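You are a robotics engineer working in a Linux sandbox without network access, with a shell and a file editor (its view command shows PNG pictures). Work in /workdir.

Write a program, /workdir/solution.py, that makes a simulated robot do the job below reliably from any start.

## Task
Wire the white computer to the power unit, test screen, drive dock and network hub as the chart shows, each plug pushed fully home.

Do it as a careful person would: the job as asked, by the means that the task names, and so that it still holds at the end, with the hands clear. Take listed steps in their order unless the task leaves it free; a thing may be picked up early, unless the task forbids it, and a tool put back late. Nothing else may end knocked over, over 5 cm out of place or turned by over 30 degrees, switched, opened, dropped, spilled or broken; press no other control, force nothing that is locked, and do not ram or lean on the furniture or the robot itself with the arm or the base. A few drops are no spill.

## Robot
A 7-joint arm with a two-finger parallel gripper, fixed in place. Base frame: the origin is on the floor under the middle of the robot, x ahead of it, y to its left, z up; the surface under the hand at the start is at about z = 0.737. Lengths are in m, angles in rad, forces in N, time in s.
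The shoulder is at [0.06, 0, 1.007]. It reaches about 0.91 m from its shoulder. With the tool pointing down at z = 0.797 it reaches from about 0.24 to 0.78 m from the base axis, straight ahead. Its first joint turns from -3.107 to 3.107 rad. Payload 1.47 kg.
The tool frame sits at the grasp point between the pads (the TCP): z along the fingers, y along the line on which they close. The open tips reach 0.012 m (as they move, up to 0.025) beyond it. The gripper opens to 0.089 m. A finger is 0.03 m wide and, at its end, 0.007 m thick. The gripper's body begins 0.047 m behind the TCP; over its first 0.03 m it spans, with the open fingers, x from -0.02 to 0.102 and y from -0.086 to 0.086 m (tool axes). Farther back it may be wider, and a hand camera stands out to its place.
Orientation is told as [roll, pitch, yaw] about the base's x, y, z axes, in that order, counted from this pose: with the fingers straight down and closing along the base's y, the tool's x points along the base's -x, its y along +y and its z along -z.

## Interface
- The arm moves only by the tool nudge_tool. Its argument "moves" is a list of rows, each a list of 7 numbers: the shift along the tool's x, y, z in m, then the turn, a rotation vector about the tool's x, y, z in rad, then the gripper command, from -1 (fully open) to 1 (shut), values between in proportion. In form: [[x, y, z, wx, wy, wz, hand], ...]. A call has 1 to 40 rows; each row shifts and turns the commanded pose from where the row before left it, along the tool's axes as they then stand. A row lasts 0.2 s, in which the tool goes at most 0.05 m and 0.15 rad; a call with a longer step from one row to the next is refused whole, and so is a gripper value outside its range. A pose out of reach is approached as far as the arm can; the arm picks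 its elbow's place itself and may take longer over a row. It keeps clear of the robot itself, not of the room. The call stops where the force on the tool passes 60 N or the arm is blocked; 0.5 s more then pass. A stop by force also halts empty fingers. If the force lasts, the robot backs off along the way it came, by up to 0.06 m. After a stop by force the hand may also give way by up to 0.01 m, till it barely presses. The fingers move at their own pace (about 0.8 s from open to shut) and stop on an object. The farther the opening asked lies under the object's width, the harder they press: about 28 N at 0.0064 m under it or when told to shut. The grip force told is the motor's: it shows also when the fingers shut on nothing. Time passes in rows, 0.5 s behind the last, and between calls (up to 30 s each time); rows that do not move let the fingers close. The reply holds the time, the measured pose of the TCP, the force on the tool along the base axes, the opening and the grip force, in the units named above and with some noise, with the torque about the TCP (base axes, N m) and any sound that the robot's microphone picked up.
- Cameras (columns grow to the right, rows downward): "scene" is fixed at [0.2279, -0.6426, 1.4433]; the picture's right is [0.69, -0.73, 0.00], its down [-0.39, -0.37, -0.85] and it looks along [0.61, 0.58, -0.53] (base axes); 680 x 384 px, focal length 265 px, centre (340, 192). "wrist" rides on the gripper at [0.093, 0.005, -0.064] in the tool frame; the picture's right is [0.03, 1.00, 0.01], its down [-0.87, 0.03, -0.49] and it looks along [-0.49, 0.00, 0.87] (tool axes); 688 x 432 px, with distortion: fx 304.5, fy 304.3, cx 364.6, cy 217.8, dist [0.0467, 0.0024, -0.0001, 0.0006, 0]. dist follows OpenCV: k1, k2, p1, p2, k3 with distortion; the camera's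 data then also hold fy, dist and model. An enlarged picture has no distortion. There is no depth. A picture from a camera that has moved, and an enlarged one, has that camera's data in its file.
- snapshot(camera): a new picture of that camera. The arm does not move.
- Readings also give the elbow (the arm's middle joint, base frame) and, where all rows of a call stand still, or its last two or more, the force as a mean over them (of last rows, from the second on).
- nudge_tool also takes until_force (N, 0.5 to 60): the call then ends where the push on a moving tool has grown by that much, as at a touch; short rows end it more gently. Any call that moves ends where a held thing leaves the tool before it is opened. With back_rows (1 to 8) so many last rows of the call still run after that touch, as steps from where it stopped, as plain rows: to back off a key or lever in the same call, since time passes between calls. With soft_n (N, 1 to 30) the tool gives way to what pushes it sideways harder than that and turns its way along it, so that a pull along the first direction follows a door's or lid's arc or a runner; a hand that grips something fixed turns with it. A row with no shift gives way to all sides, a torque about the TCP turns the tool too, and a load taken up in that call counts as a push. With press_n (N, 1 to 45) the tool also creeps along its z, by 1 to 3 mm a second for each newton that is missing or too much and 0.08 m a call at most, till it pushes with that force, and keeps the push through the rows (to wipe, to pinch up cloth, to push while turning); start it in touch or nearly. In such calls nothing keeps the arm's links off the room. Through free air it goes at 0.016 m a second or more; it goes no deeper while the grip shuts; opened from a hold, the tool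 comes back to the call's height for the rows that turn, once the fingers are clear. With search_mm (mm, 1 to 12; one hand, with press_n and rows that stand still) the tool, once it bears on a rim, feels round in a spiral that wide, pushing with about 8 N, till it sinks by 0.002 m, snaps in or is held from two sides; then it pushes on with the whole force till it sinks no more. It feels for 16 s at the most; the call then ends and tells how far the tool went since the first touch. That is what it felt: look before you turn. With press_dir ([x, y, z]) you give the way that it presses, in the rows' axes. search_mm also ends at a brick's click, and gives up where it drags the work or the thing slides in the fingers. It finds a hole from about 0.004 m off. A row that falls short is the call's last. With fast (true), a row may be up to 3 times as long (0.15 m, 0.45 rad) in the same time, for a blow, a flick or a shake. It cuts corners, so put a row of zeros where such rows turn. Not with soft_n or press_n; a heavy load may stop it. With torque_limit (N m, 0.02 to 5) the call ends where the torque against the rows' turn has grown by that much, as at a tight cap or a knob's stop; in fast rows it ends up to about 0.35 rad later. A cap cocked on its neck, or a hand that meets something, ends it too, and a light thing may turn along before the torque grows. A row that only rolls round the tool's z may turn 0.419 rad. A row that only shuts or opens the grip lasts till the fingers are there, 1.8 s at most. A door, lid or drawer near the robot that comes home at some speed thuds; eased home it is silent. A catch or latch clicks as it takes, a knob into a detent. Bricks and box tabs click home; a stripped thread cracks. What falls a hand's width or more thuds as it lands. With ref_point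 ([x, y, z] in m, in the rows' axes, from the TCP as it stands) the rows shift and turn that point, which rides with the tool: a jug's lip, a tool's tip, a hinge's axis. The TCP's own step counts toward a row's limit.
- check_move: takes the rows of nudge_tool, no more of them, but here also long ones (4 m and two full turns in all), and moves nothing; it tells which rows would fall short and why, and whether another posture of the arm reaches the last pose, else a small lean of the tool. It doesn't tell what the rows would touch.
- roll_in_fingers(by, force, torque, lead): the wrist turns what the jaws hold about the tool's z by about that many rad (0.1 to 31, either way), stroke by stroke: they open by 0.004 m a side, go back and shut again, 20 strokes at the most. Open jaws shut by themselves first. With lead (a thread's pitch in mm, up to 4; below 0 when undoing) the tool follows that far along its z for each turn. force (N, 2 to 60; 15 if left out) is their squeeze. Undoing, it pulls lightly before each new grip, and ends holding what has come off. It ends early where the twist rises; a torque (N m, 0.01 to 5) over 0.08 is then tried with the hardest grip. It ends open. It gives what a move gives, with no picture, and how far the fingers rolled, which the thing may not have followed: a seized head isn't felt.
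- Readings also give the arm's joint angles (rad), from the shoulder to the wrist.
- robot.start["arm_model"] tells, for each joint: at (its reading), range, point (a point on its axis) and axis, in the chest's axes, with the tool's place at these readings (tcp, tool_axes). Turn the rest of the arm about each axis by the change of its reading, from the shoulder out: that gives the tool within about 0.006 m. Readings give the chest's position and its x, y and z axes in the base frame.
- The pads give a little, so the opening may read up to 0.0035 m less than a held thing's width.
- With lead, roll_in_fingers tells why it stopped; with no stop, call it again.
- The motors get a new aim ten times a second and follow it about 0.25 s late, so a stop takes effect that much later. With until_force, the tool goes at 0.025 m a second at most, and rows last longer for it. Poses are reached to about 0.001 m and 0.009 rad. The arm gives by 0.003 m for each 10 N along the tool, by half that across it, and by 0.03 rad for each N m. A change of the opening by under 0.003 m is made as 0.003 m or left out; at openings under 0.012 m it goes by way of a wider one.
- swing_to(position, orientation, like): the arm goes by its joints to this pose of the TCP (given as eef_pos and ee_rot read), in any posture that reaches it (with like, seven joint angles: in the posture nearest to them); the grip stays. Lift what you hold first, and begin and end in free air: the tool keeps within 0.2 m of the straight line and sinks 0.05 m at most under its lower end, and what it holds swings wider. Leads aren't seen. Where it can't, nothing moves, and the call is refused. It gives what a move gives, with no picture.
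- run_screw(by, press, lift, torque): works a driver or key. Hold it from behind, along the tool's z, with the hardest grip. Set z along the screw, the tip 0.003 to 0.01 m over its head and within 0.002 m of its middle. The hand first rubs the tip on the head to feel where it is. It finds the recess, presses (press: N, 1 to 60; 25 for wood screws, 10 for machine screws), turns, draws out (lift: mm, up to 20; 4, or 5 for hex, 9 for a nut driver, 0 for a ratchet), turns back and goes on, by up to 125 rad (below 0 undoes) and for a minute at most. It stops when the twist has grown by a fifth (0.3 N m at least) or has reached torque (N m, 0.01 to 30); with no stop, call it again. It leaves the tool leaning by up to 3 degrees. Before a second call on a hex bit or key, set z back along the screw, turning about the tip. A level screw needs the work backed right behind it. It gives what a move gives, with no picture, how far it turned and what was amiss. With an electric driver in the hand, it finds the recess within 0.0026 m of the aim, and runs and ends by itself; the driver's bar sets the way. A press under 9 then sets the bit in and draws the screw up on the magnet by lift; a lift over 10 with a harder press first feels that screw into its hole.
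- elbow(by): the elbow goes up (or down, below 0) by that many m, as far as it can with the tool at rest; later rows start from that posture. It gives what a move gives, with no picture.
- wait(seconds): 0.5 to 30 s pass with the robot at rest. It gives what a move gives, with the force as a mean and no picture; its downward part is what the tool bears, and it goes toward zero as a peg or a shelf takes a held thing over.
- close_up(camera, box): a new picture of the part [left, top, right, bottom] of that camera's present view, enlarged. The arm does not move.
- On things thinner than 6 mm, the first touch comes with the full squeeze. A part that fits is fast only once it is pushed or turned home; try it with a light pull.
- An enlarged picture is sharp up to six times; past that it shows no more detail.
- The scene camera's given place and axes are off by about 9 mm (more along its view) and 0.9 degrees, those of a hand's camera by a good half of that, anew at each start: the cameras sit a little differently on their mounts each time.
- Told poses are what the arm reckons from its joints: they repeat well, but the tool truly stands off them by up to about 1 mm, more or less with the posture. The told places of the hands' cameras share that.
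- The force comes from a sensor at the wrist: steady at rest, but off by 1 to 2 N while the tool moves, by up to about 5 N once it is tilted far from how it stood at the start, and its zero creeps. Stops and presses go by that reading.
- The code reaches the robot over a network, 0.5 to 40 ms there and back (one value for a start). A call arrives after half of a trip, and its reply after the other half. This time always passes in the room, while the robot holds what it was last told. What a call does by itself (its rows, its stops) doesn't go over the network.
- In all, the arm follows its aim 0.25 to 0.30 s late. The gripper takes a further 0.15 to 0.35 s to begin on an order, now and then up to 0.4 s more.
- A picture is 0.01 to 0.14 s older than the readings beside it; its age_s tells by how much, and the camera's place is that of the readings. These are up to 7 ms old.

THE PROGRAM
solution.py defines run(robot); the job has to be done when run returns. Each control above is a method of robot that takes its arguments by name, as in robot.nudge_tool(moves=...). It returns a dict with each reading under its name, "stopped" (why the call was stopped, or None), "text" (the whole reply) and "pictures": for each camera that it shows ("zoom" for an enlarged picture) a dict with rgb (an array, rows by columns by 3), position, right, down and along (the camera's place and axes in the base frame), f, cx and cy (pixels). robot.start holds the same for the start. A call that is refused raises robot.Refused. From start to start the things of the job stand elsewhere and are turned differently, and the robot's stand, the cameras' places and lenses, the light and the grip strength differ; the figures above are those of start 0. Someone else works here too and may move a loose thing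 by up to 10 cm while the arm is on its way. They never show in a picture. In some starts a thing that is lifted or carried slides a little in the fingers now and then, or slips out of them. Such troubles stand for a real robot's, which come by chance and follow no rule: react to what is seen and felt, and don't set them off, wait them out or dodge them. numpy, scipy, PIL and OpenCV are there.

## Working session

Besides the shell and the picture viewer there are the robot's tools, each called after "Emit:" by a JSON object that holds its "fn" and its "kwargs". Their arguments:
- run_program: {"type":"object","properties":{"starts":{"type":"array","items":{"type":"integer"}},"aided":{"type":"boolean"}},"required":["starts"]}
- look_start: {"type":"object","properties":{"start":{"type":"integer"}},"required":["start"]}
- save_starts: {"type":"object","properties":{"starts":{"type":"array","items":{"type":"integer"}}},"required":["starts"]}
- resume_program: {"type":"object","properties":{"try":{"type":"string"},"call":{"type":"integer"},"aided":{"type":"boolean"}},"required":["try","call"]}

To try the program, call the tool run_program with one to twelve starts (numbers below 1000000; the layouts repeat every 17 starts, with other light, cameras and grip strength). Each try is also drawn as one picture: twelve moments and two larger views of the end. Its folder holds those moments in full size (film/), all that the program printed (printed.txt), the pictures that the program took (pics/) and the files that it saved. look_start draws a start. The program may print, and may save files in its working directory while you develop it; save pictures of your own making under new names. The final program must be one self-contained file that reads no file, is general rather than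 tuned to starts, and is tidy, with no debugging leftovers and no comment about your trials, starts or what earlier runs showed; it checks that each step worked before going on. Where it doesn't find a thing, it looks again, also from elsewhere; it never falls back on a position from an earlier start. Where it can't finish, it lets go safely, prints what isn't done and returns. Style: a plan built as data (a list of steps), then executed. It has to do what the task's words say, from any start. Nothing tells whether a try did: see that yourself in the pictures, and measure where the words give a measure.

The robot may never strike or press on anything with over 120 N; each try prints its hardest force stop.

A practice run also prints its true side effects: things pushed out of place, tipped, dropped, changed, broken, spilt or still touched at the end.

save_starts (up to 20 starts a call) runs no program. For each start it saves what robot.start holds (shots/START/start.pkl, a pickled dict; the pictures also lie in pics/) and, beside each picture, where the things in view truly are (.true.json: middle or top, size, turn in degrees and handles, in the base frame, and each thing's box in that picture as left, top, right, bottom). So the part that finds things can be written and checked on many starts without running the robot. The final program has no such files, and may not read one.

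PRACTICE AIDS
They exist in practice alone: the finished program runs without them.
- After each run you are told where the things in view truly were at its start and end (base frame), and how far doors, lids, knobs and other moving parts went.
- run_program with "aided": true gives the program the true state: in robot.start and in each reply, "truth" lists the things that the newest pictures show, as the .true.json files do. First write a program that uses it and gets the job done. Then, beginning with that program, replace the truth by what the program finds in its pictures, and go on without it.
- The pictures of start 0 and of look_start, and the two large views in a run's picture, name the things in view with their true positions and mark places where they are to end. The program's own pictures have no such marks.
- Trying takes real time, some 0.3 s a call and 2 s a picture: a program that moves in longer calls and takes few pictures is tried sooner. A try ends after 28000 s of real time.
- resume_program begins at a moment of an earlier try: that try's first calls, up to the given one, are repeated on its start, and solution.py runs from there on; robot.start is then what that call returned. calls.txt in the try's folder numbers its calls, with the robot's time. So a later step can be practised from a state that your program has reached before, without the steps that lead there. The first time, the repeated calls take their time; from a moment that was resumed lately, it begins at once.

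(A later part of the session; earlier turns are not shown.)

Emit:
{"fn": "run_program", "kwargs": {"starts": [1,2,3,7,8,10,13,5], "aided": true}}

```text
start 1: the program ran to its end; ended at 530 s after 377 calls; force stops 0; side effects: none; picture: runs/019_start1/film.png
truly, at the start (base frame, m): black lead middle [0.402, 0.252, 0.739]; black plug middle [0.359, 0.437, 0.742], turned -4.0 degrees; black plug middle [0.451, 0.072, 0.742], turned -168.0 degrees; yellow lead middle [0.497, 0.181, 0.739]; yellow plug middle [0.469, 0.37, 0.742], turned 35.0 degrees; yellow plug middle [0.504, -0.016, 0.742], turned -174.0 degrees; white lead middle [0.538, 0.326, 0.74]; white plug middle [0.519, 0.487, 0.741], turned 24.0 degrees; white plug middle [0.532, 0.162, 0.744], turned 178.0 degrees; blue lead middle [0.547, 0.154, 0.739]; blue plug middle [0.513, 0.31, 0.741], turned 13.0 degrees; blue plug middle [0.574, -0.002, 0.741], turned -172.0 degrees; blue circuit board middle [0.706, -0.184, 0.756], turned -119.0 degrees; rib rest middle [0.704, -0.187, 0.741], turned -119.0 degrees; cream top shell middle [0.592, -0.306, 0.741], turned -111.0 degrees
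truly, at the end (base frame, m): black lead middle [0.437, 0.505, 0.756]; black plug middle [0.5, 0.625, 0.772], turned -77.0 degrees; black plug middle [0.551, 0.403, 0.772], turned -77.0 degrees; yellow lead middle [0.527, 0.108, 0.758]; yellow plug middle [0.594, 0.224, 0.772], turned -76.0 degrees; yellow plug middle [0.641, 0.017, 0.772], turned -78.0 degrees; white lead middle [0.463, 0.424, 0.757]; white plug middle [0.526, 0.508, 0.772], turned -77.0 degrees; white plug middle [0.56, 0.36, 0.772], turned -78.0 degrees; blue lead middle [0.517, 0.19, 0.759]; blue plug middle [0.582, 0.268, 0.772], turned -77.0 degrees; blue plug middle [0.612, 0.136, 0.772], turned -77.0 degrees
All eight plugs are home.

start 2: the program ran to its end; ended at 799 s after 552 calls; force stops 1, the hardest at 73 N; side effects: none; picture: runs/019_start2/film.png
truly, at the start (base frame, m): black lead middle [0.404, 0.33, 0.739]; black plug middle [0.485, 0.158, 0.741], turned -133.0 degrees; yellow lead middle [0.384, 0.195, 0.739]; yellow plug middle [0.447, 0.377, 0.748], turned -29.0 degrees; yellow plug middle [0.363, 0.0, 0.742], turned 178.0 degrees; white lead middle [0.458, 0.501, 0.738]; white plug middle [0.545, 0.605, 0.741], turned -70.0 degrees; white plug middle [0.478, 0.352, 0.741], turned -142.0 degrees; blue lead middle [0.533, 0.152, 0.738]; blue plug middle [0.554, 0.307, 0.74], turned 2.0 degrees; blue plug middle [0.458, 0.023, 0.74], turned 131.0 degrees; contact cleaner can middle [0.757, -0.088, 0.823], turned -151.0 degrees
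truly, at the end (base frame, m): black lead middle [0.541, 0.422, 0.756]; black plug middle [0.604, 0.571, 0.771], turned -89.0 degrees; black plug middle [0.597, 0.344, 0.771], turned -92.0 degrees; yellow lead middle [0.506, 0.062, 0.758]; yellow plug middle [0.593, 0.16, 0.771], turned -92.0 degrees; yellow plug middle [0.586, -0.053, 0.771], turned -91.0 degrees; white lead middle [0.522, 0.354, 0.776]; white plug middle [0.599, 0.451, 0.771], turned -89.0 degrees; white plug middle [0.595, 0.3, 0.771], turned -91.0 degrees; blue lead middle [0.51, 0.149, 0.759]; blue plug middle [0.592, 0.206, 0.771], turned -92.0 degrees; blue plug middle [0.588, 0.07, 0.771], turned -92.0 degrees
All eight plugs are home.

start 3: the program ran to its end; ended at 1432 s after 951 calls; force stops 0; side effects: none; picture: runs/019_start3/film.png
truly, at the start (base frame, m): black lead middle [0.551, 0.27, 0.739]; black plug middle [0.465, 0.441, 0.742], turned 52.0 degrees; black plug middle [0.552, 0.08, 0.742], turned 164.0 degrees; yellow lead middle [0.5, 0.178, 0.739]; yellow plug middle [0.464, 0.363, 0.742], turned 30.0 degrees; yellow plug middle [0.438, 0.007, 0.742], turned 141.0 degrees; white lead middle [0.515, 0.428, 0.74]; white plug middle [0.496, 0.59, 0.741], turned 13.0 degrees; white plug middle [0.535, 0.265, 0.742], turned -172.0 degrees; blue lead middle [0.605, 0.14, 0.739]; blue plug middle [0.587, 0.299, 0.741], turned 10.0 degrees; blue plug middle [0.604, -0.018, 0.741], turned 176.0 degrees; cream top shell middle [0.483, -0.365, 0.741], turned -116.0 degrees; blue circuit board middle [0.661, -0.307, 0.756], turned -117.0 degrees; rib rest middle [0.66, -0.31, 0.741], turned -117.0 degrees
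truly, at the end (base frame, m): black lead middle [0.555, 0.452, 0.751]; black plug middle [0.647, 0.559, 0.771], turned -93.0 degrees; black plug middle [0.635, 0.331, 0.771], turned -93.0 degrees; yellow lead middle [0.53, 0.053, 0.756]; yellow plug middle [0.627, 0.147, 0.772], turned -92.0 degrees; yellow plug middle [0.616, -0.065, 0.772], turned -94.0 degrees; white lead middle [0.561, 0.385, 0.755]; white plug middle [0.641, 0.439, 0.771], turned -93.0 degrees; white plug middle [0.632, 0.287, 0.77], turned -94.0 degrees; blue lead middle [0.605, 0.14, 0.739]; blue plug middle [0.587, 0.299, 0.741], turned 10.0 degrees; blue plug middle [0.604, -0.018, 0.741], turned 176.0 degrees
Not done: plug in the blue USB lead

start 7: the program ran to its end; ended at 538 s after 385 calls; force stops 0; side effects: none; picture: runs/019_start7/film.png
truly, at the start (base frame, m): black lead middle [0.466, 0.376, 0.75]; black plug middle [0.406, 0.561, 0.753], turned 32.0 degrees; black plug middle [0.455, 0.181, 0.753], turned 168.0 degrees; yellow lead middle [0.555, 0.206, 0.752]; yellow plug middle [0.606, 0.387, 0.753], turned 5.0 degrees; yellow plug middle [0.431, 0.062, 0.753], turned 140.0 degrees; white lead middle [0.55, 0.33, 0.75]; white plug middle [0.494, 0.485, 0.752], turned 20.0 degrees; white plug middle [0.606, 0.176, 0.752], turned -160.0 degrees; blue lead middle [0.593, 0.136, 0.75]; blue plug middle [0.586, 0.295, 0.753], turned -2.0 degrees; blue plug middle [0.611, -0.022, 0.752], turned -173.0 degrees
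truly, at the end (base frame, m): black lead middle [0.534, 0.425, 0.763]; black plug middle [0.614, 0.541, 0.783], turned -85.0 degrees; black plug middle [0.633, 0.314, 0.782], turned -85.0 degrees; yellow lead middle [0.57, 0.026, 0.768]; yellow plug middle [0.652, 0.13, 0.783], turned -85.0 degrees; yellow plug middle [0.67, -0.082, 0.783], turned -85.0 degrees; white lead middle [0.55, 0.343, 0.765]; white plug middle [0.624, 0.421, 0.782], turned -85.0 degrees; white plug middle [0.637, 0.27, 0.783], turned -85.0 degrees; blue lead middle [0.571, 0.108, 0.77]; blue plug middle [0.645, 0.176, 0.783], turned -85.0 degrees; blue plug middle [0.657, 0.04, 0.783], turned -84.0 degrees
All eight plugs are home.

start 8: the program ran to its end; ended at 584 s after 425 calls; force stops 0; side effects: none; picture: runs/019_start8/film.png
truly, at the start (base frame, m): black lead middle [0.52, 0.283, 0.75]; black plug middle [0.581, 0.447, 0.753], turned -49.0 degrees; black plug middle [0.53, 0.089, 0.753], turned -174.0 degrees; yellow lead middle [0.362, 0.237, 0.747]; yellow plug middle [0.417, 0.415, 0.754], turned -38.0 degrees; yellow plug middle [0.392, 0.048, 0.754], turned -151.0 degrees; white lead middle [0.478, 0.395, 0.75]; white plug middle [0.518, 0.547, 0.753], turned -24.0 degrees; white plug middle [0.497, 0.235, 0.753], turned -165.0 degrees; blue lead middle [0.586, 0.087, 0.75]; blue plug middle [0.588, 0.246, 0.752], turned 6.0 degrees; blue plug middle [0.562, -0.071, 0.752], turned 169.0 degrees
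truly, at the end (base frame, m): black lead middle [0.551, 0.457, 0.765]; black plug middle [0.647, 0.555, 0.783], turned -94.0 degrees; black plug middle [0.629, 0.328, 0.783], turned -96.0 degrees; yellow lead middle [0.517, 0.052, 0.77]; yellow plug middle [0.617, 0.144, 0.783], turned -95.0 degrees; yellow plug middle [0.6, -0.068, 0.783], turned -95.0 degrees; white lead middle [0.55, 0.375, 0.78]; white plug middle [0.638, 0.435, 0.783], turned -94.0 degrees; white plug middle [0.625, 0.284, 0.784], turned -95.0 degrees; blue lead middle [0.533, 0.134, 0.771]; blue plug middle [0.618, 0.19, 0.783], turned -94.0 degrees; blue plug middle [0.608, 0.054, 0.783], turned -94.0 degrees
All eight plugs are home.

start 10: the program ran to its end; ended at 762 s after 534 calls; force stops 0; side effects: none; picture: runs/019_start10/film.png
truly, at the start (base frame, m): black lead middle [0.417, 0.414, 0.736]; black plug middle [0.415, 0.22, 0.739], turned 167.0 degrees; yellow lead middle [0.492, 0.252, 0.736]; yellow plug middle [0.598, 0.406, 0.739], turned -52.0 degrees; yellow plug middle [0.43, 0.067, 0.739], turned 164.0 degrees; white lead middle [0.47, 0.38, 0.736]; white plug middle [0.484, 0.544, 0.738], turned -3.0 degrees; white plug middle [0.461, 0.215, 0.738], turned 180.0 degrees; blue lead middle [0.503, 0.102, 0.736]; blue plug middle [0.566, 0.246, 0.738], turned -23.0 degrees; blue plug middle [0.499, -0.041, 0.738], turned -143.0 degrees
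truly, at the end (base frame, m): black lead middle [0.507, 0.496, 0.752]; black plug middle [0.6, 0.602, 0.769], turned -91.0 degrees; black plug middle [0.594, 0.375, 0.769], turned -92.0 degrees; yellow lead middle [0.496, 0.093, 0.753]; yellow plug middle [0.591, 0.191, 0.768], turned -91.0 degrees; yellow plug middle [0.585, -0.022, 0.769], turned -92.0 degrees; white lead middle [0.512, 0.411, 0.756]; white plug middle [0.597, 0.483, 0.768], turned -91.0 degrees; white plug middle [0.593, 0.331, 0.769], turned -92.0 degrees; blue lead middle [0.51, 0.178, 0.756]; blue plug middle [0.59, 0.236, 0.769], turned -92.0 degrees; blue plug middle [0.586, 0.101, 0.769], turned -91.0 degrees
All eight plugs are home.

start 13: the program ran to its end; ended at 528 s after 388 calls; force stops 0; side effects: none; picture: runs/019_start13/film.png
truly, at the start (base frame, m): black lead middle [0.426, 0.29, 0.747]; black plug middle [0.333, 0.462, 0.747], turned 23.0 degrees; black plug middle [0.463, 0.108, 0.747], turned 168.0 degrees; yellow lead middle [0.476, 0.216, 0.745]; yellow plug middle [0.438, 0.397, 0.748], turned -17.0 degrees; yellow plug middle [0.525, 0.029, 0.748], turned -170.0 degrees; white lead middle [0.383, 0.402, 0.744]; white plug middle [0.376, 0.566, 0.747], turned 3.0 degrees; white plug middle [0.39, 0.237, 0.747], turned -177.0 degrees; blue lead middle [0.484, 0.087, 0.746]; blue plug middle [0.537, 0.237, 0.747], turned -18.0 degrees; blue plug middle [0.468, -0.069, 0.746], turned -166.0 degrees
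truly, at the end (base frame, m): black lead middle [0.429, 0.466, 0.76]; black plug middle [0.51, 0.581, 0.777], turned -86.0 degrees; black plug middle [0.527, 0.354, 0.777], turned -86.0 degrees; yellow lead middle [0.457, 0.06, 0.763]; yellow plug middle [0.542, 0.17, 0.778], turned -86.0 degrees; yellow plug middle [0.557, -0.042, 0.777], turned -87.0 degrees; white lead middle [0.441, 0.386, 0.768]; white plug middle [0.519, 0.461, 0.777], turned -86.0 degrees; white plug middle [0.53, 0.31, 0.778], turned -86.0 degrees; blue lead middle [0.461, 0.15, 0.765]; blue plug middle [0.537, 0.216, 0.777], turned -86.0 degrees; blue plug middle [0.547, 0.08, 0.777], turned -86.0 degrees
All eight plugs are home.

start 5: the program ran to its end; ended at 1155 s after 805 calls; force stops 0; side effects: none; picture: runs/019_start5/film.png
truly, at the start (base frame, m): black lead middle [0.382, 0.349, 0.742]; black plug middle [0.391, 0.152, 0.745], turned -170.0 degrees; yellow lead middle [0.54, 0.23, 0.744]; yellow plug middle [0.54, 0.424, 0.746], turned -7.0 degrees; yellow plug middle [0.528, 0.038, 0.746], turned 163.0 degrees; white lead middle [0.494, 0.374, 0.742]; white plug middle [0.495, 0.537, 0.745], turned 8.0 degrees; white plug middle [0.46, 0.215, 0.745], turned 164.0 degrees; blue lead middle [0.577, 0.112, 0.742]; blue plug middle [0.546, 0.268, 0.744], turned 9.0 degrees; blue plug middle [0.62, -0.042, 0.744], turned -163.0 degrees
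truly, at the end (base frame, m): black lead middle [0.469, 0.496, 0.756]; black plug middle [0.539, 0.618, 0.775], turned -79.0 degrees; black plug middle [0.578, 0.395, 0.775], turned -81.0 degrees; yellow lead middle [0.538, 0.099, 0.758]; yellow plug middle [0.611, 0.213, 0.775], turned -80.0 degrees; yellow plug middle [0.647, 0.004, 0.775], turned -81.0 degrees; white lead middle [0.502, 0.397, 0.766]; white plug middle [0.559, 0.5, 0.775], turned -79.0 degrees; white plug middle [0.584, 0.351, 0.775], turned -82.0 degrees; blue lead middle [0.532, 0.184, 0.761]; blue plug middle [0.601, 0.258, 0.775], turned -80.0 degrees; blue plug middle [0.624, 0.124, 0.775], turned -80.0 degrees
All eight plugs are home.
```

```bash
cd /workdir && python3 tools/summ.py runs/019_*
```

```text
019_start1: @34 high -.2; OK(power 19 V 15N/10 -.5); @73 high .21; OK(c 19 V 15N/10 -.4); @111 no grasp; @116 high .21; OK(c VIDEO 16N/10 .1); OK(screen VIDEO 16N/9 -.1); OK(dock USB 17N/9 -.2); @229 high ; @246 rim; @253 rim; OK(c USB 2 18N/15 .3); OK(hub B 16N/10 .2); OK(c NET 15N/10 .1)
019_start10: @34 high .21; OK(power 19 V 14N/10 -.8); @73 high .21; OK(c 19 V 17N/11 -.4); @112 covered; @117 high ; OK(c VIDEO 15N/10 -.2); @155 covered; @156 drag whi 6 [-.163 .198] [-.02 -.07]; @165 STOP rise:None; @173 no plug; @173 !!white the lead cannot be got at; @185 !!white the plug is no longer where it was; @195 no plug; @195 !!white the lead cannot be got at; @204 no grasp; @204 !!white the lead cannot be got at; @216 !!white the plug is no longer where it was; @227 roll 1.5706; @227 !!white the lead cannot be got at; @236 no grasp; @236 !!white the lead cannot be got at; @248 !!white the plug is no longer where it was; OK(dock USB 16N/9 .1); @295 covered; @296 drag blu 2 [-.068 .02 ] [-.04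 -.06]; @314 high ; OK(c USB 2 18N/9 -.4); OK(hub B 18N/11 .4); OK(c NET 18N/11 .3); @442 STOP rise:None; @450 roll 1.5732; @450 !!white the lead cannot be got at; @459 no plug; @460 drag whi 3 [-.235 .151] [ .04 -.05]; OK(screen VIDEO 15N/10 -.3); @528 STOP rise:None
019_start13: OK(power 19 V 16N/11 -.8); OK(c 19 V 15N/10 -.7); OK(screen VIDEO 17N/11 -.5); OK(c VIDEO 18N/10 -.6); OK(dock USB 19N/10 -.6); OK(c USB 2 16N/10 -1.0); @262 no grasp; @266 threaded; @278 slide yel [-.04 -.23 -1.48] [-.06 -.03] [-.5 .03]; OK(hub B 15N/11 -.5); OK(c NET 14N/11 -.7); @382 STOP rise:None
019_start2: @34 high -.2; OK(power 19 V 18N/12 -.9); @74 high .2; OK(c 19 V 20N/12 -.5); @131 rim; @141 rim; OK(screen VIDEO 18N/23 -.4); @170 covered; @172 drag whi 4 [-.169 .151] [-.02 .07]; OK(c VIDEO 18N/11 -.4); OK(dock USB 18N/10 -.1); @265 covered; @266 drag blu 3 [-.106 .005] [-.05 -.05]; OK(c USB 2 17N/9 -.5); OK(hub B 19N/11 .5); @361 high -.3; @365 STOP grip:row 1: the held thing left the tool; the command; @365 !!yellow the fingers did not close on the right thing; @379 high -.26; @387 STOP carry:row 2: force; @387 !!yellow the lead was caught or lost on the way; @408 rub caught; @409 slide yel [-.08 .05 1.44] [-.12 -.1 ] [-1. .03]; @410 STOP rise:row 2: force; @411 STOP rise:row 3: the force on the tool passed its limit at; @419 covered; @420 drag yel 22 [-.087 -.196] [-.01 -.07]; OK(c NET 18N/11 -.4); @478 LOST computer VIDEO inf; @489 STOP rise:None; OK(c VIDEO 17N/10 -.4); @546 STOP rise:None
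019_start3: @33 high -.2; @37 !!black the fingers did not close on the right thing; @52 high -.2; @56 !!black the fingers did not close on the right thing; @83 slide bla [-.19 .19 2.54] [-.01 .03] [. .03]; OK(power 19 V 15N/11 -1.0); OK(c 19 V 16N/11 -.5); OK(c VIDEO 17N/10 -.5); @246 high ; OK(screen VIDEO 14N/10 -.2); @284 no grasp; @288 covered; @291 !!blue the fingers did not come down on the plug; @302 no grasp; @306 covered; @309 !!blue the fingers did not come down on the plug; @324 covered; @327 !!blue the fingers did not come down on the plug; @338 no grasp; @342 covered; @345 !!blue the fingers did not come down on the plug; @356 no grasp; @360 covered; @363 !!blue the fingers did not come down on the plug; @378 covered; @381 !!blue the fingers did not come down on the plug; @392 no grasp; @396 covered; @399 !!blue the fingers did not come down on the plug; @410 no grasp; @414 covered; @417 !!blue the fingers did not come down on the plug; @432 covered; @435 !!blue the fingers did not come down on the plug; @446 no grasp; @450 covered; @453 !!blue the fingers did not come down on the plug; OK(hub B 15N/10 -.5); OK(c NET 14N/10 -.4); @559 no grasp; @563 covered; @566 !!blue the fingers did not come down on the plug; @581 covered; @584 !!blue the fingers did not come down on the plug; @595 no grasp; @599 covered; @602 !!blue the fingers did not come down on the plug; @613 no grasp; @617 covered; @620 !!blue the fingers did not come down on the plug; @635 covered; @638 !!blue the fingers did not come down on the plug; @649 no grasp; @653 covered; @656 !!blue the fingers did not come down on the plug; @667 no grasp; @671 covered; @674 !!blue the fingers did not come down on the plug; @689 covered; @692 !!blue the fingers did not come down on the plug; @703 no grasp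; @707 covered; @710 !!blue the fingers did not come down on the plug; @721 no grasp; @725 covered; @728 !!blue the fingers did not come down on the plug; @748 STOP rise:None; @760 covered; @763 !!blue the fingers did not come down on the plug; @774 no grasp; @778 covered; @781 !!blue the fingers did not come down on the plug; @792 no grasp; @796 covered; @799 !!blue the fingers did not come down on the plug; @814 covered; @817 !!blue the fingers did not come down on the plug; @828 no grasp; @832 covered; @835 !!blue the fingers did not come down on the plug; @846 no grasp; @850 covered; @853 !!blue the fingers did not come down on the plug; @868 covered; @871 !!blue the fingers did not come down on the plug; @882 no grasp; @886 covered; @889 !!blue the fingers did not come down on the plug; @900 no grasp; @904 covered; @907 !!blue the fingers did not come down on the plug; @922 covered; @925 !!blue the fingers did not come down on the plug; @945 STOP rise:None
019_start5: @34 high -.2; OK(power 19 V 17N/12 -.4); @74 high .21; OK(c 19 V 18N/11 -.5); @113 roll 2.4968; OK(c VIDEO 16N/10 -.3); @156 covered; @157 drag whi 18 [-.115 .105] [ .02 -.06]; @163 STOP let_go:row 6: force; @175 covered; @176 drag whi 11 [-.138 .13 ] [ .03 -.07]; @192 covered; @193 drag whi 15 [-.135 .126] [ .02 -.07]; @209 covered; @210 drag whi 6 [-.146 .144] [ . -.07]; OK(screen VIDEO 16N/9 -.4); @264 no grasp; @269 high -.15; @271 !!blue the plug is no longer where it was; @282 no grasp; @287 high -.13; @310 stuck; @312 !!blue the plug did not go in 26N/9; @339 slide blu [-.1 -.35 -1.91] [-.02 .02] [.5 .03]; OK(dock USB 16N/10 -.2); @390 high -.15; @413 stuck; @415 STOP insert:row 3: the held thing left the tool; the command; @415 !!blue the plug did not go in 27N/11; @448 stuck; @452 LOST computer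 USB 2 inf; @452 !!blue the plug is not home 6N/7; @463 covered; @464 drag blu 4 [-.113 -.016] [-.05 -.05]; OK(c USB 2 16N/9 -.3); OK(hub B 15N/10 -.0); @551 refused; @559 high -.11; @584 stuck; @604 pressed .0059; @605 LOST computer NET .0028; @605 !!yellow the plug is not home 30N/19; @623 STOP carry:row 1: force; @623 !!yellow the lead was caught or lost on the way; @650 slide yel [-.02 -.09 .01] [-.09 . ] [.5 .03]; @668 STOP carry:row 2: force; @668 !!yellow the lead was caught or lost on the way; @689 STOP carry:row 1: force; @689 !!yellow the lead was caught or lost on the way; @716 slide yel [-.02 -.09 .11] [-.08 . ] [.5 .03]; @734 STOP carry:row 2: force; @734 !!yellow the lead was caught or lost on the way; OK(c NET 14N/11 -.2); @799 STOP rise:None
019_start7: @34 high .13; OK(power 19 V 17N/11 .2); OK(c 19 V 16N/10 .0); @111 covered; @116 high ; OK(c VIDEO 16N/10 -.3); @154 high ; OK(screen VIDEO 16N/10 .0); OK(dock USB 15N/9 -.3); @230 covered; @231 drag blu 4 [-.097 .023] [-.01 -.07]; OK(c USB 2 18N/9 -.3); OK(hub B 18N/11 -.6); OK(c NET 18N/11 -.3)
019_start8: OK(power 19 V 20N/13 -.3); @76 high .17; OK(c 19 V 15N/10 -.3); @115 high ; OK(screen VIDEO 15N/11 -.4); OK(c VIDEO 16N/10 -.1); @192 no grasp; @196 no grasp; @207 slide blu [-.05 -.31 -1.69] [-.05 .03] [1.5 .03]; OK(dock USB 20N/10 -.6); OK(c USB 2 22N/10 -.5); OK(c NET 16N/12 -.4); @339 !!yellow the plug is no longer where it was; @350 no plug; @351 drag yel 4 [-.257 -.304] [.06 .07]; OK(hub B 16N/10 -1.0); @419 STOP rise:None
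```

```bash
cd /workdir && wc -l src/*.py && cat src/10_head.py src/20_arm.py
```

```text
   96 src/10_head.py
  192 src/20_arm.py
  208 src/30_row.py
  210 src/40_leads.py
  114 src/50_hand.py
  163 src/55_motion.py
  236 src/60_wire.py
   41 src/70_plan.py
   59 src/dev.py
 1319 total
"""Wires the computer to the power unit, test screen, drive dock and network hub as the chart shows.

Once the row of units is found, all work is done in the bench frame: its origin is on the bench
under the middle of the computer's face, x points into the units, y to the left and z up.
A hand pose is [x, y, z, heading, lean, roll]: the fingers lean towards the heading, with the
camera on that side, and roll turns the hand about the heading.
"""
import itertools
from collections import Counter, namedtuple
from functools import partial

import cv2
import numpy as np
from scipy import ndimage, sparse
from scipy.optimize import least_squares
from scipy.sparse.csgraph import dijkstra
from scipy.spatial.transform import Rotation

X, Y, Z = np.eye(3)

# The equipment's own build. Where it stands is found anew in each run.
Lead = namedtuple("Lead", "name colour cord width height corner tip hole")
BLACK = Lead("black power lead", (-0.35, -0.35, -0.3), 0.36,
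             0.012, 0.012, 0.004, (0.0095, 0.0055), (0.0067, 0.0067))
WHITE = Lead("white video lead", (0.3, 0.3, 0.4), 0.29,
             0.021, 0.011, 0.002, (0.009, 0.014), (0.0152, 0.0057))
BLUE = Lead("blue USB lead", (-0.5, -0.5, 1.0), 0.28,
            0.017, 0.010, 0.002, (0.009, 0.012), (0.0132, 0.0057))
YELLOW = Lead("yellow network lead", (0.3, 0.3, -0.6), 0.36,
              0.015, 0.013, 0.002, (0.013, 0.0117), (0.0129, 0.0092))
LEADS = (BLACK, WHITE, BLUE, YELLOW)
PLUG_LENGTH, RELIEF_LENGTH, RELIEF_WIDTH, CORD_WIDTH = 0.030, 0.010, 0.0075, 0.0045

SOCKETS = {  # the lead that fits, and the place along the row
    "power 19 V": (BLACK, 0.320), "screen VIDEO": (WHITE, 0.200),
    "computer 19 V": (BLACK, 0.092), "computer VIDEO": (WHITE, 0.048),
    "computer USB 1": (BLUE, 0.0), "computer USB 2": (BLUE, -0.046),
    "computer NET": (YELLOW, -0.092), "dock USB": (BLUE, -0.182),
    "hub A": (YELLOW, -0.263), "hub B": (YELLOW, -0.305), "hub C": (YELLOW, -0.347),
}
SOCKET_HEIGHT, UNIT_HEIGHT = 0.036, 0.070
UNITS = (  # depth, right edge, left edge, colour against the bench's
    (0.095, 0.285, 0.355, (0.5, 0.5, 0.5)), (0.070, 0.145, 0.255, (0.7, 0.7, 0.7)),
    (0.100, -0.116, 0.116, (1.4, 1.4, 1.3)), (0.085, -0.218, -0.146, (1.0, 0.45, 0.45)),
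    (0.075, -0.366, -0.244, (0.45, 0.6, 0.85)),
)
KEEP_OUT = (  # low and high corners of where the hand must not go
    ((-1.0, -1.0, -1.0), (1.0, 1.0, -0.003)),  # the bench
    ((0.0, -0.368, 0.0), (0.10, 0.357, UNIT_HEIGHT)),  # the units
    ((0.050, 0.135, 0.0), (0.09, 0.265, 0.150)),  # the screen's panel
    ((0.043, -0.220, 0.0), (0.065, -0.144, 0.125)),  # the drive in the dock
    ((0.11, -1.0, 0.0), (1.0, 1.0, 0.20)), ((0.16, -1.0, 0.0), (1.0, 1.0, 0.32)),  # things behind
    ((-0.27, 0.46, 0.0), (1.0, 1.0, 0.19)), ((-0.27, -1.0, 0.0), (1.0, -0.46, 0.19)),  # next benches
)
BENCH_FRONT, BENCH_RIGHT, BENCH_LEFT = -0.260, -0.404, 0.396
ROUGH_BENCH_HEIGHT = 0.737
FULL_OPENING, CORD_OPENING = 0.0889, 0.02
FINGER_CORNER = np.array([-0.015, 0.0, 0.025])  # lowest edge of the leaning fingers, tool axes


class Setback(Exception):
    """A step did not work out; it may be tried again."""


def wrap(angle):
    return (angle + np.pi) % (2 * np.pi) - np.pi


def level(heading):
    return np.array([np.cos(heading), np.sin(heading), 0.0])


def about_z(angle):
    return Rotation.from_rotvec(angle * Z).as_matrix()


def hand_axes(pose):
    heading, lean, roll = pose[3:]
    return Rotation.from_euler("ZXY", [heading, roll, -lean]).as_matrix() * [1, -1, -1]


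def shifted(pose, shift):
    return np.r_[pose[:3] + shift, pose[3:]]


def ticks(low, high, step):
    return low + step * np.arange(round((high - low) / step) + 1)


def around(half, step):
    return step * np.arange(-round(half / step), round(half / step) + 1)


def sheet(origin, down, right, rows, columns):
    """A grid of points on a plane, laid out like a picture."""
    return origin + rows[:, None, None] * down + columns[None, :, None] * right
def corrected(place, axes, rates, frame, errors):
    """Takes a told pose to the bench frame, allowing for the offsets of the joints' readings."""
    slip = rates @ errors[6:]
    back = about_z(-frame[3])
    return back @ (place + slip[:3] - frame[:3]), back @ Rotation.from_rotvec(slip[3:]).as_matrix() @ axes


def mounted(place, axes, errors):
    """Allows for how the camera sits on its mount."""
    return place + axes @ errors[:3], axes @ Rotation.from_rotvec(errors[3:6]).as_matrix()


class View:
    """A picture of the hand's camera, with the camera's pose in the bench frame."""

    def __init__(self, picture, rates, frame, errors):
        self.picture = picture
        self.rgb = np.asarray(picture["rgb"], np.float32)
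        axes = Rotation.from_matrix(np.column_stack([picture["right"], picture["down"], picture["along"]]))
        self.told = np.array(picture["position"], float), axes.as_matrix(), rates
        self.correct(frame, errors)

    def correct(self, frame, errors):
        self.place, self.axes = mounted(*corrected(*self.told, frame, errors), errors)

    def project(self, points):
        lens = self.picture
        local = (points - self.place) @ self.axes
        flat = local[..., :2] / np.maximum(local[..., 2:], 1e-3)
        if "dist" in lens:
            square = (flat ** 2).sum(-1, keepdims=True).clip(0, 3)
            flat = flat * (1 + lens["dist"][0] * square + lens["dist"][1] * square ** 2)
        return flat * [lens["f"], lens.get("fy", lens["f"])] + [lens["cx"], lens["cy"]]

    def cast(self, points, height):
        """Where the lines of sight through the points meet a level plane."""
        rays = points - self.place
        return self.place + rays * (height - self.place[2]) / rays[..., 2:]

    def shows(self, points):
        pixels = self.project(points)
        return ((pixels > 0) & (pixels < np.array(self.rgb.shape[1::-1]) - 1)).all(-1)

    def sample(self, grid):
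        pixels = self.project(grid).astype(np.float32)
        return cv2.remap(self.rgb, pixels, None, cv2.INTER_LINEAR, borderMode=cv2.BORDER_REPLICATE)

    def pixel_size(self, point):
        return np.linalg.norm(point - self.place) / self.picture["f"]


class Arm:
    """The robot, driven and read in the bench frame."""

    def __init__(self, robot):
        self.robot = robot
        self.reading = robot.start
        self.frame = np.array([0.0, 0.0, ROUGH_BENCH_HEIGHT, 0.0])  # origin and turn in the base frame
        self.errors = np.zeros(13)  # shift and turn of the camera on its mount, offsets of the joints
        self.opening = FULL_OPENING
        self.aim = np.zeros(6)
        self.aim = self.pose()
        self.lens = self._view(robot.start["pictures"]["wrist"])
        axes = hand_axes(self.aim)
        self.mount = axes.T @ (self.lens.place - self.aim[:3]), axes.T @ self.lens.axes

    def set_frame(self, frame):
        place = about_z(self.frame[3]) @ self.aim[:3] + self.frame[:3] - frame[:3]
        self.aim = np.r_[about_z(-frame[3]) @ place, self.aim[3] + self.frame[3] - frame[3], self.aim[4:]]
        self.frame = np.array(frame)

    def _chain(self, joints, point):
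        """The tool's place and axes at these joint angles, and how each joint moves a point on it."""
        model = self.robot.start["arm_model"]
        turn, shift, rates = np.eye(3), np.array(self.robot.start["chest position"]), []
        for pivot, hinge, angle in zip(model["point"], np.array(model["axis"]), np.subtract(joints, model["at"])):
            centre = turn @ pivot + shift
            rates.append(np.r_[np.cross(turn @ hinge, point - centre), turn @ hinge])
            turn = turn @ Rotation.from_rotvec(hinge * angle).as_matrix()
            shift = centre - turn @ pivot
        return turn @ model["tcp"] + shift, turn @ np.transpose(model["tool_axes"]), np.transpose(rates)

    def pose(self):
        place = np.array(self.reading["eef_pos"])
        axes = Rotation.from_euler("xyz", self.reading["ee_rot"]).as_matrix() * [-1, -1, 1]
        rates = self._chain(self.reading["joint angles"], place)[2]
        place, axes = corrected(place, axes, rates, self.frame, self.errors)
        heading, roll, tilt = Rotation.from_matrix(axes).as_euler("ZXY")
        return np.r_[place, self.aim[3] + wrap(heading - self.aim[3]), -tilt, roll]

    def force(self):
        return about_z(-self.frame[3]) @ self.reading.get("mean force", self.reading["contact_force"])

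    def grip_width(self):
        return self.reading["grip_width"]

    def _path(self, poses, step, turn):
        path = [self.aim]
        for pose in poses:
            change = pose - path[-1]
            count = int(max(np.linalg.norm(change[:3]) / step, np.linalg.norm(change[3:]) / turn)) + 1
            path.extend(np.linspace(path[-1], pose, count + 1)[1:])
        return path

    def _rows(self, path):
        grip = float(np.clip(1 - 2 * self.opening / FULL_OPENING, -1, 1))
        rows = []
        for before, after in zip(path, path[1:]):
            back = hand_axes(before).T
            turn = Rotation.from_matrix(back @ hand_axes(after)).as_rotvec()
            rows.append(np.r_[back @ (after - before)[:3], turn, grip].tolist())
        return rows

    def move(self, *poses, step=0.04, rest=0, **options):
        """Goes through the poses and rests for some rows; tells whether it got there."""
        path = self._path(poses, step, 0.14)
        path += path[-1:] * rest
        for first in range(0, len(path) - 1, 40):
            part = path[first:first + 41]
            self.reading = self.robot.nudge_tool(moves=self._rows(part), **options)
            self.aim = part[-1]
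            if self.reading["stopped"] or any("out of reach" in key for key in self.reading):
                self.aim = self.pose()
                return False
        return True

    def can_move(self, *poses):
        rows = self._rows(self._path(poses, 0.2, 0.5))
        try:
            return "would fall short" not in self.robot.check_move(moves=rows)
        except self.robot.Refused:
            return False

    def grip(self, opening):
        self.opening = opening
        self.move(rest=1)

    def _posture(self, place, axes):
        """Joint angles that reach a base frame pose with the elbow up and the wrist unwound."""
        joints = np.array([np.arctan2(place[1], place[0]), -0.3, 0.0, 1.8, 0.0, 1.1, 0.0])
        freedom = np.array([1, 1, 0.02, 1, 1, 1, 1])
        for _ in range(40):
            tool, tool_axes, rates = self._chain(joints, place)
            twist = Rotation.from_matrix(axes @ tool_axes.T).as_rotvec()
            change = freedom * (rates.T @ np.linalg.solve(
                rates * freedom @ rates.T + 1e-4 * np.eye(6), np.r_[place - tool, twist]))
            joints += change / max(1, abs(change).max() / 0.3)
        return joints

    def swing(self, pose):
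        """Goes to a pose high above the bench, and into a relaxed posture."""
        turn = about_z(self.frame[3])
        place, axes = turn @ pose[:3] + self.frame[:3], turn @ hand_axes(pose)
        joints = self._posture(place, axes)
        if abs(joints - self.reading["joint angles"]).max() > 0.3:
            try:
                self.reading = self.robot.swing_to(
                    position=place.tolist(), like=joints.tolist(),
                    orientation=Rotation.from_matrix(axes * [-1, 1, -1]).as_euler("xyz").tolist())
                self.aim = pose
                if self.reading["stopped"]:
                    self.aim = self.pose()
            except self.robot.Refused:
                log('swing refused')  #D
                pass
        self.move(pose, rest=1)

    def unwind(self):
        """Turns the upright hand to the middle of the last joint's range."""
        self.move(self.aim + [0, 0, 0, self.reading["joint angles"][6], 0, 0])
        self.aim = np.r_[self.aim[:3], wrap(self.aim[3]), self.aim[4:]]

    def camera(self, pose):
        """The camera's place and axes with the hand at a pose."""
        place, axes = self.mount
        hand = hand_axes(pose)
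        return mounted(pose[:3] + hand @ place, hand @ axes, self.errors)

    def _view(self, picture):
        rates = self._chain(self.reading["joint angles"], np.array(picture["position"]))[2]
        return View(picture, rates, self.frame, self.errors)

    def look(self, point=None, width=None):
        """A picture of the whole view, or one enlarged to about that width around a point."""
        if point is None:
            return self._view(self.robot.snapshot(camera="wrist")["pictures"]["wrist"])
        self.lens.place, self.lens.axes = self.camera(self.pose())
        full = np.array(self.lens.rgb.shape[1::-1])
        size = full * np.clip(width / self.lens.pixel_size(point) / full[0], 1 / 6, 0.9)
        corner = np.clip(self.lens.project(point) - size / 2, 0, full - size)
        box = np.r_[corner, corner + size].round().astype(int).tolist()
        return self._view(self.robot.close_up(camera="wrist", box=box)["pictures"]["zoom"])
```

```bash
cd /workdir && cat src/55_motion.py src/70_plan.py
```

```text
SEAT = -PLUG_LENGTH / 2 * X  # a plug's middle from its socket, when it is home
CARRY_HEIGHT = 0.056
SEATING_PUSH, HARDEST_PUSH = 14.0, 48.0


class Hand:
    """The guarded motions that the work is made of."""

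    def __init__(self, bench):
        self.bench = bench
        self.arm = bench.arm
        self.way_back = []  # poses that lead to where the held thing was taken up

    def has_room(self, poses, opening):
        """Whether the hand keeps clear of the bench, the units and the plugs in them at these poses."""
        boxes = list(KEEP_OUT)
        for name in self.bench.plugged:
            lead, socket = SOCKETS[name][0], self.bench.sockets[name]
            half = np.array([0.0, lead.width, lead.height]) / 2
            boxes.append((socket - half - (PLUG_LENGTH + RELIEF_LENGTH) * X, socket + half))
        low, high = np.moveaxis(boxes, 1, 0)
        surface = hand_surface(opening)
        points = np.concatenate([pose[:3] + surface @ hand_axes(pose).T for pose in poses])[:, None]
        return np.maximum(low - points, points - high).max(-1).min() > 0.0025

    def rise(self, y=0.0):
        """Takes the empty hand up to where it sees the whole bench."""
        arm = self.arm
        if arm.aim[2] < 0.12:
            arm.move(np.r_[arm.aim[:2], 0.12, arm.aim[3:]], step=0.03, until_force=10)
        if arm.aim[2] < 0.2:
            arm.move(np.r_[-0.17, arm.aim[1].clip(-0.25, 0.15), 0.26, arm.aim[3], 0.3, 0.0])
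        pose = np.array([-0.2, y, 0.45, 0.0, 0.38, 0.0])
        right = arm.camera(pose)[1][:, 0]
        pose[3] = -np.arctan2(right[0], -right[1])
        arm.move(pose)
        arm.swing(pose)

    def hover(self, eye, point):
        """Brings the camera to a place above the bench, facing a point."""
        pose = np.r_[eye, 0.0, np.clip(0.5 + (point[0] - eye[0]) / eye[2], 0.2, 0.6), 0.0]
        self.arm.move(shifted(pose, eye - self.arm.camera(pose)[0]), rest=2)

    def route(self, grasp, opening, goal):
        """Ways to a grasp and on from it to a goal that the arm can follow, or None."""
        above = np.r_[grasp[:2], 0.11, grasp[3:]]
        lifted = shifted(grasp, CARRY_HEIGHT * Z)
        over = np.r_[min(goal[0], -0.075), goal[1], lifted[2], goal[3:]]
        if not self.has_room([above, grasp, lifted, goal], opening):
            return None
        for approach, carry in itertools.product(ways(self.arm.aim, above), ways(lifted, over)):
            if (self.has_room(carry, opening)
                    and self.arm.can_move(*approach, grasp, lifted, *carry, shifted(goal, 0.023 * X))):
                return approach, [lifted, *carry]
        return None

    def reach(self, approach, opening):
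        self.arm.opening = opening
        if not self.arm.move(*approach, rest=2):
            raise Setback("the arm did not get to the lead")

    def close_on(self, grasp, width):
        """Lowers the open fingers to a pose and grips a thing of that width."""
        arm = self.arm
        arm.aim = arm.pose()
        if not arm.move(grasp, step=0.005, until_force=6, rest=1) and arm.aim[2] > grasp[2] + 0.002:
            raise Setback("the fingers met something on their way down")
        self.way_back = [grasp]
        arm.grip(0.0)
        if not -0.002 < arm.grip_width() - width < 0.001:
            raise Setback("the fingers did not close on the right thing")

    def carry(self, poses):
        for pose in poses:
            if not self.arm.move(pose, step=0.02, until_force=12, rest=2 * (pose is poses[-1])):
                raise Setback("the lead was caught or lost on the way")
            self.way_back.insert(0, pose)

    def let_go(self):
        arm = self.arm
        self.way_back = []
        start = arm.aim
        for opening in (max(arm.grip_width() + 0.01, 0.026), 0.045):
            arm.grip(opening)
            if arm.move(shifted(start, 0.025 * (Z - hand_axes(start)[:, 2])), step=0.01, until_force=6, rest=1):
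                return

    def set_down(self):
        """Lays what the hand holds back where it was taken up."""
        arm = self.arm
        if self.way_back:
            if arm.grip_width() > 0.002:
                arm.move(*self.way_back[:-1], shifted(self.way_back[-1], 0.002 * Z), step=0.02, until_force=15)
            self.let_go()

    def push(self, home, travel, rim=np.inf):
        """Pushes from some way short of a hand pose up to it, giving way sideways.

        Tells how it ended: with a snap, on the rim (met at that distance from the pose), or stuck.
        """
        arm = self.arm
        arm.aim = arm.pose()
        arm.move(shifted(home, -travel * X), step=0.004, rest=2)
        idle, start = arm.force(), arm.pose()
        change, drift, outcome = np.r_[0.004 * X, 0, 0, 0], np.zeros(3), "stuck"
        for _ in range(40):
            moved = arm.move(arm.aim + change, step=0.0025, rest=2)
            pose, force = arm.pose(), arm.force() - idle
            log('push', ((pose - home)[:3] * 1000).round(1), force.round(1), (pose - home)[3:].round(3), arm.reading.get("heard"))  #D
            short = home[0] - pose[0]
            enough = SEATING_PUSH if outcome == "snap" or short < 0 else HARDEST_PUSH
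            if "snap" in arm.reading["text"]:
                outcome = "snap"
            elif -force[0] > 11 and short > rim - 0.001:
                outcome = "rim"
            if outcome == "rim" or not moved or -force[0] > enough or short < -0.0025:
                break
            give = 0.0003 * force * (Y + Z)
            drift += 0.3 * give
            change = np.r_[0.002 * X + give + drift, 0.5 * (start - pose)[3:]]
        arm.move(np.r_[pose[:3] + 0.001 * X, home[3:]], step=0.005, rest=2)
        return outcome

    def press_home(self, socket, gap):
        """Pushes a plug that is partly in by its shoulders, with a finger on either side of the cord."""
        arm = self.arm
        home = pinch_pose(socket + 2 * SEAT, 0.0, 0.8)
        home = shifted(home, 2 * FINGER_CORNER[0] * hand_axes(home)[:, 0])
        behind = shifted(home, -(gap + 0.003) * X)
        self.reach([shifted(behind, 0.05 * Z)], 0.025)
        if not arm.move(behind, step=0.005, until_force=6):
            raise Setback("the fingers met something behind the plug")
        arm.grip(RELIEF_WIDTH + 0.0005)
        self.push(home, gap + 0.003)
        arm.move(behind, step=0.005)
        self.let_go()
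        log('*pressed', gap)  #D

    def rub(self, start, stop, stride):
        """Sets the shut fingers' ends on something and moves them along, pressing lightly, if the arm can."""
        arm = self.arm
        approach = [np.r_[min(start[0], -0.1), start[1], 0.15, start[3:]], shifted(start, 0.06 * Z)]
        if not (self.has_room([*approach, *np.linspace(start, stop, 8)], 0.0)
                and arm.can_move(*approach, shifted(start, -0.005 * Z), stop)):
            return False
        self.reach(approach, 0.0)
        idle = arm.force()
        lowest = shifted(start, (0.001 - finger_ends(start)[:, 2].min()) * Z)
        if arm.move(shifted(start, 0.004 * Z), step=0.01, until_force=4):
            arm.move(lowest, step=0.0015, until_force=3)
        if not lowest[2] + 0.004 < arm.aim[2] < start[2] + 0.007:
            raise Setback("the fingers did not come down on the plug")
        touch, sink = arm.aim, 0.001
        for share in np.linspace(0, 1, int(np.linalg.norm((stop - start)[:3]) / stride) + 2):
            arm.move(shifted(touch + share * (stop - start), -sink * Z), step=0.005, rest=2)
            force = arm.force() - idle
            log('rub', force.round(1), sink)  #D
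            if np.hypot(*force[:2]) > 2.5 + force[2] / 2:
                log('*rub caught')  #D
                break
            sink += 0.0004 * (4 - force[2])
        arm.move(shifted(arm.aim, 0.05 * Z), step=0.01)
        return True
Step = namedtuple("Step", "title action done tries vital")


def make_plan(bench, hand):
    wirer = Wirer(bench, hand)
    preparation = [
        Step("locate the sockets", bench.locate, lambda: bench.located, 3, True),
        Step("read the chart", bench.read_chart, lambda: bench.chart, 2, True),
    ]
    wiring = [Step(f"plug in the {lead.name}", partial(wirer.work_on, lead), partial(bench.is_wired, lead), 10, False)
              for lead in LEADS]
    check = [Step("check that every plug is home", wirer.check_plugs, lambda: bench.checked, 2, False)]
    return preparation + 3 * (wiring + check)  # the later rounds only make up for what is missing


def execute(step, hand):
    """Works at a step until it is seen to be done or its tries are used up."""
    for _ in range(step.tries):
        if step.done():
            break
        try:
            step.action()
        except (Setback, hand.arm.robot.Refused) as setback:
            log('SETBACK', step.title[12:], setback); hand.set_down(); continue  #D
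            print(f"{step.title}: {setback}")
            hand.set_down()
    return step.done()


def run(robot):
    bench = Bench(Arm(robot))
    hand = Hand(bench)
    plan = make_plan(bench, hand)
    for step in plan:
        if not execute(step, hand) and step.vital:
            break
    if bench.located:
        hand.rise()
        Wirer(bench, hand).survey(0.0)  #D
    missing = dict.fromkeys(step.title for step in plan if not step.done())
    print("Not done: " + "; ".join(missing) if missing else "All eight plugs are home.")
```

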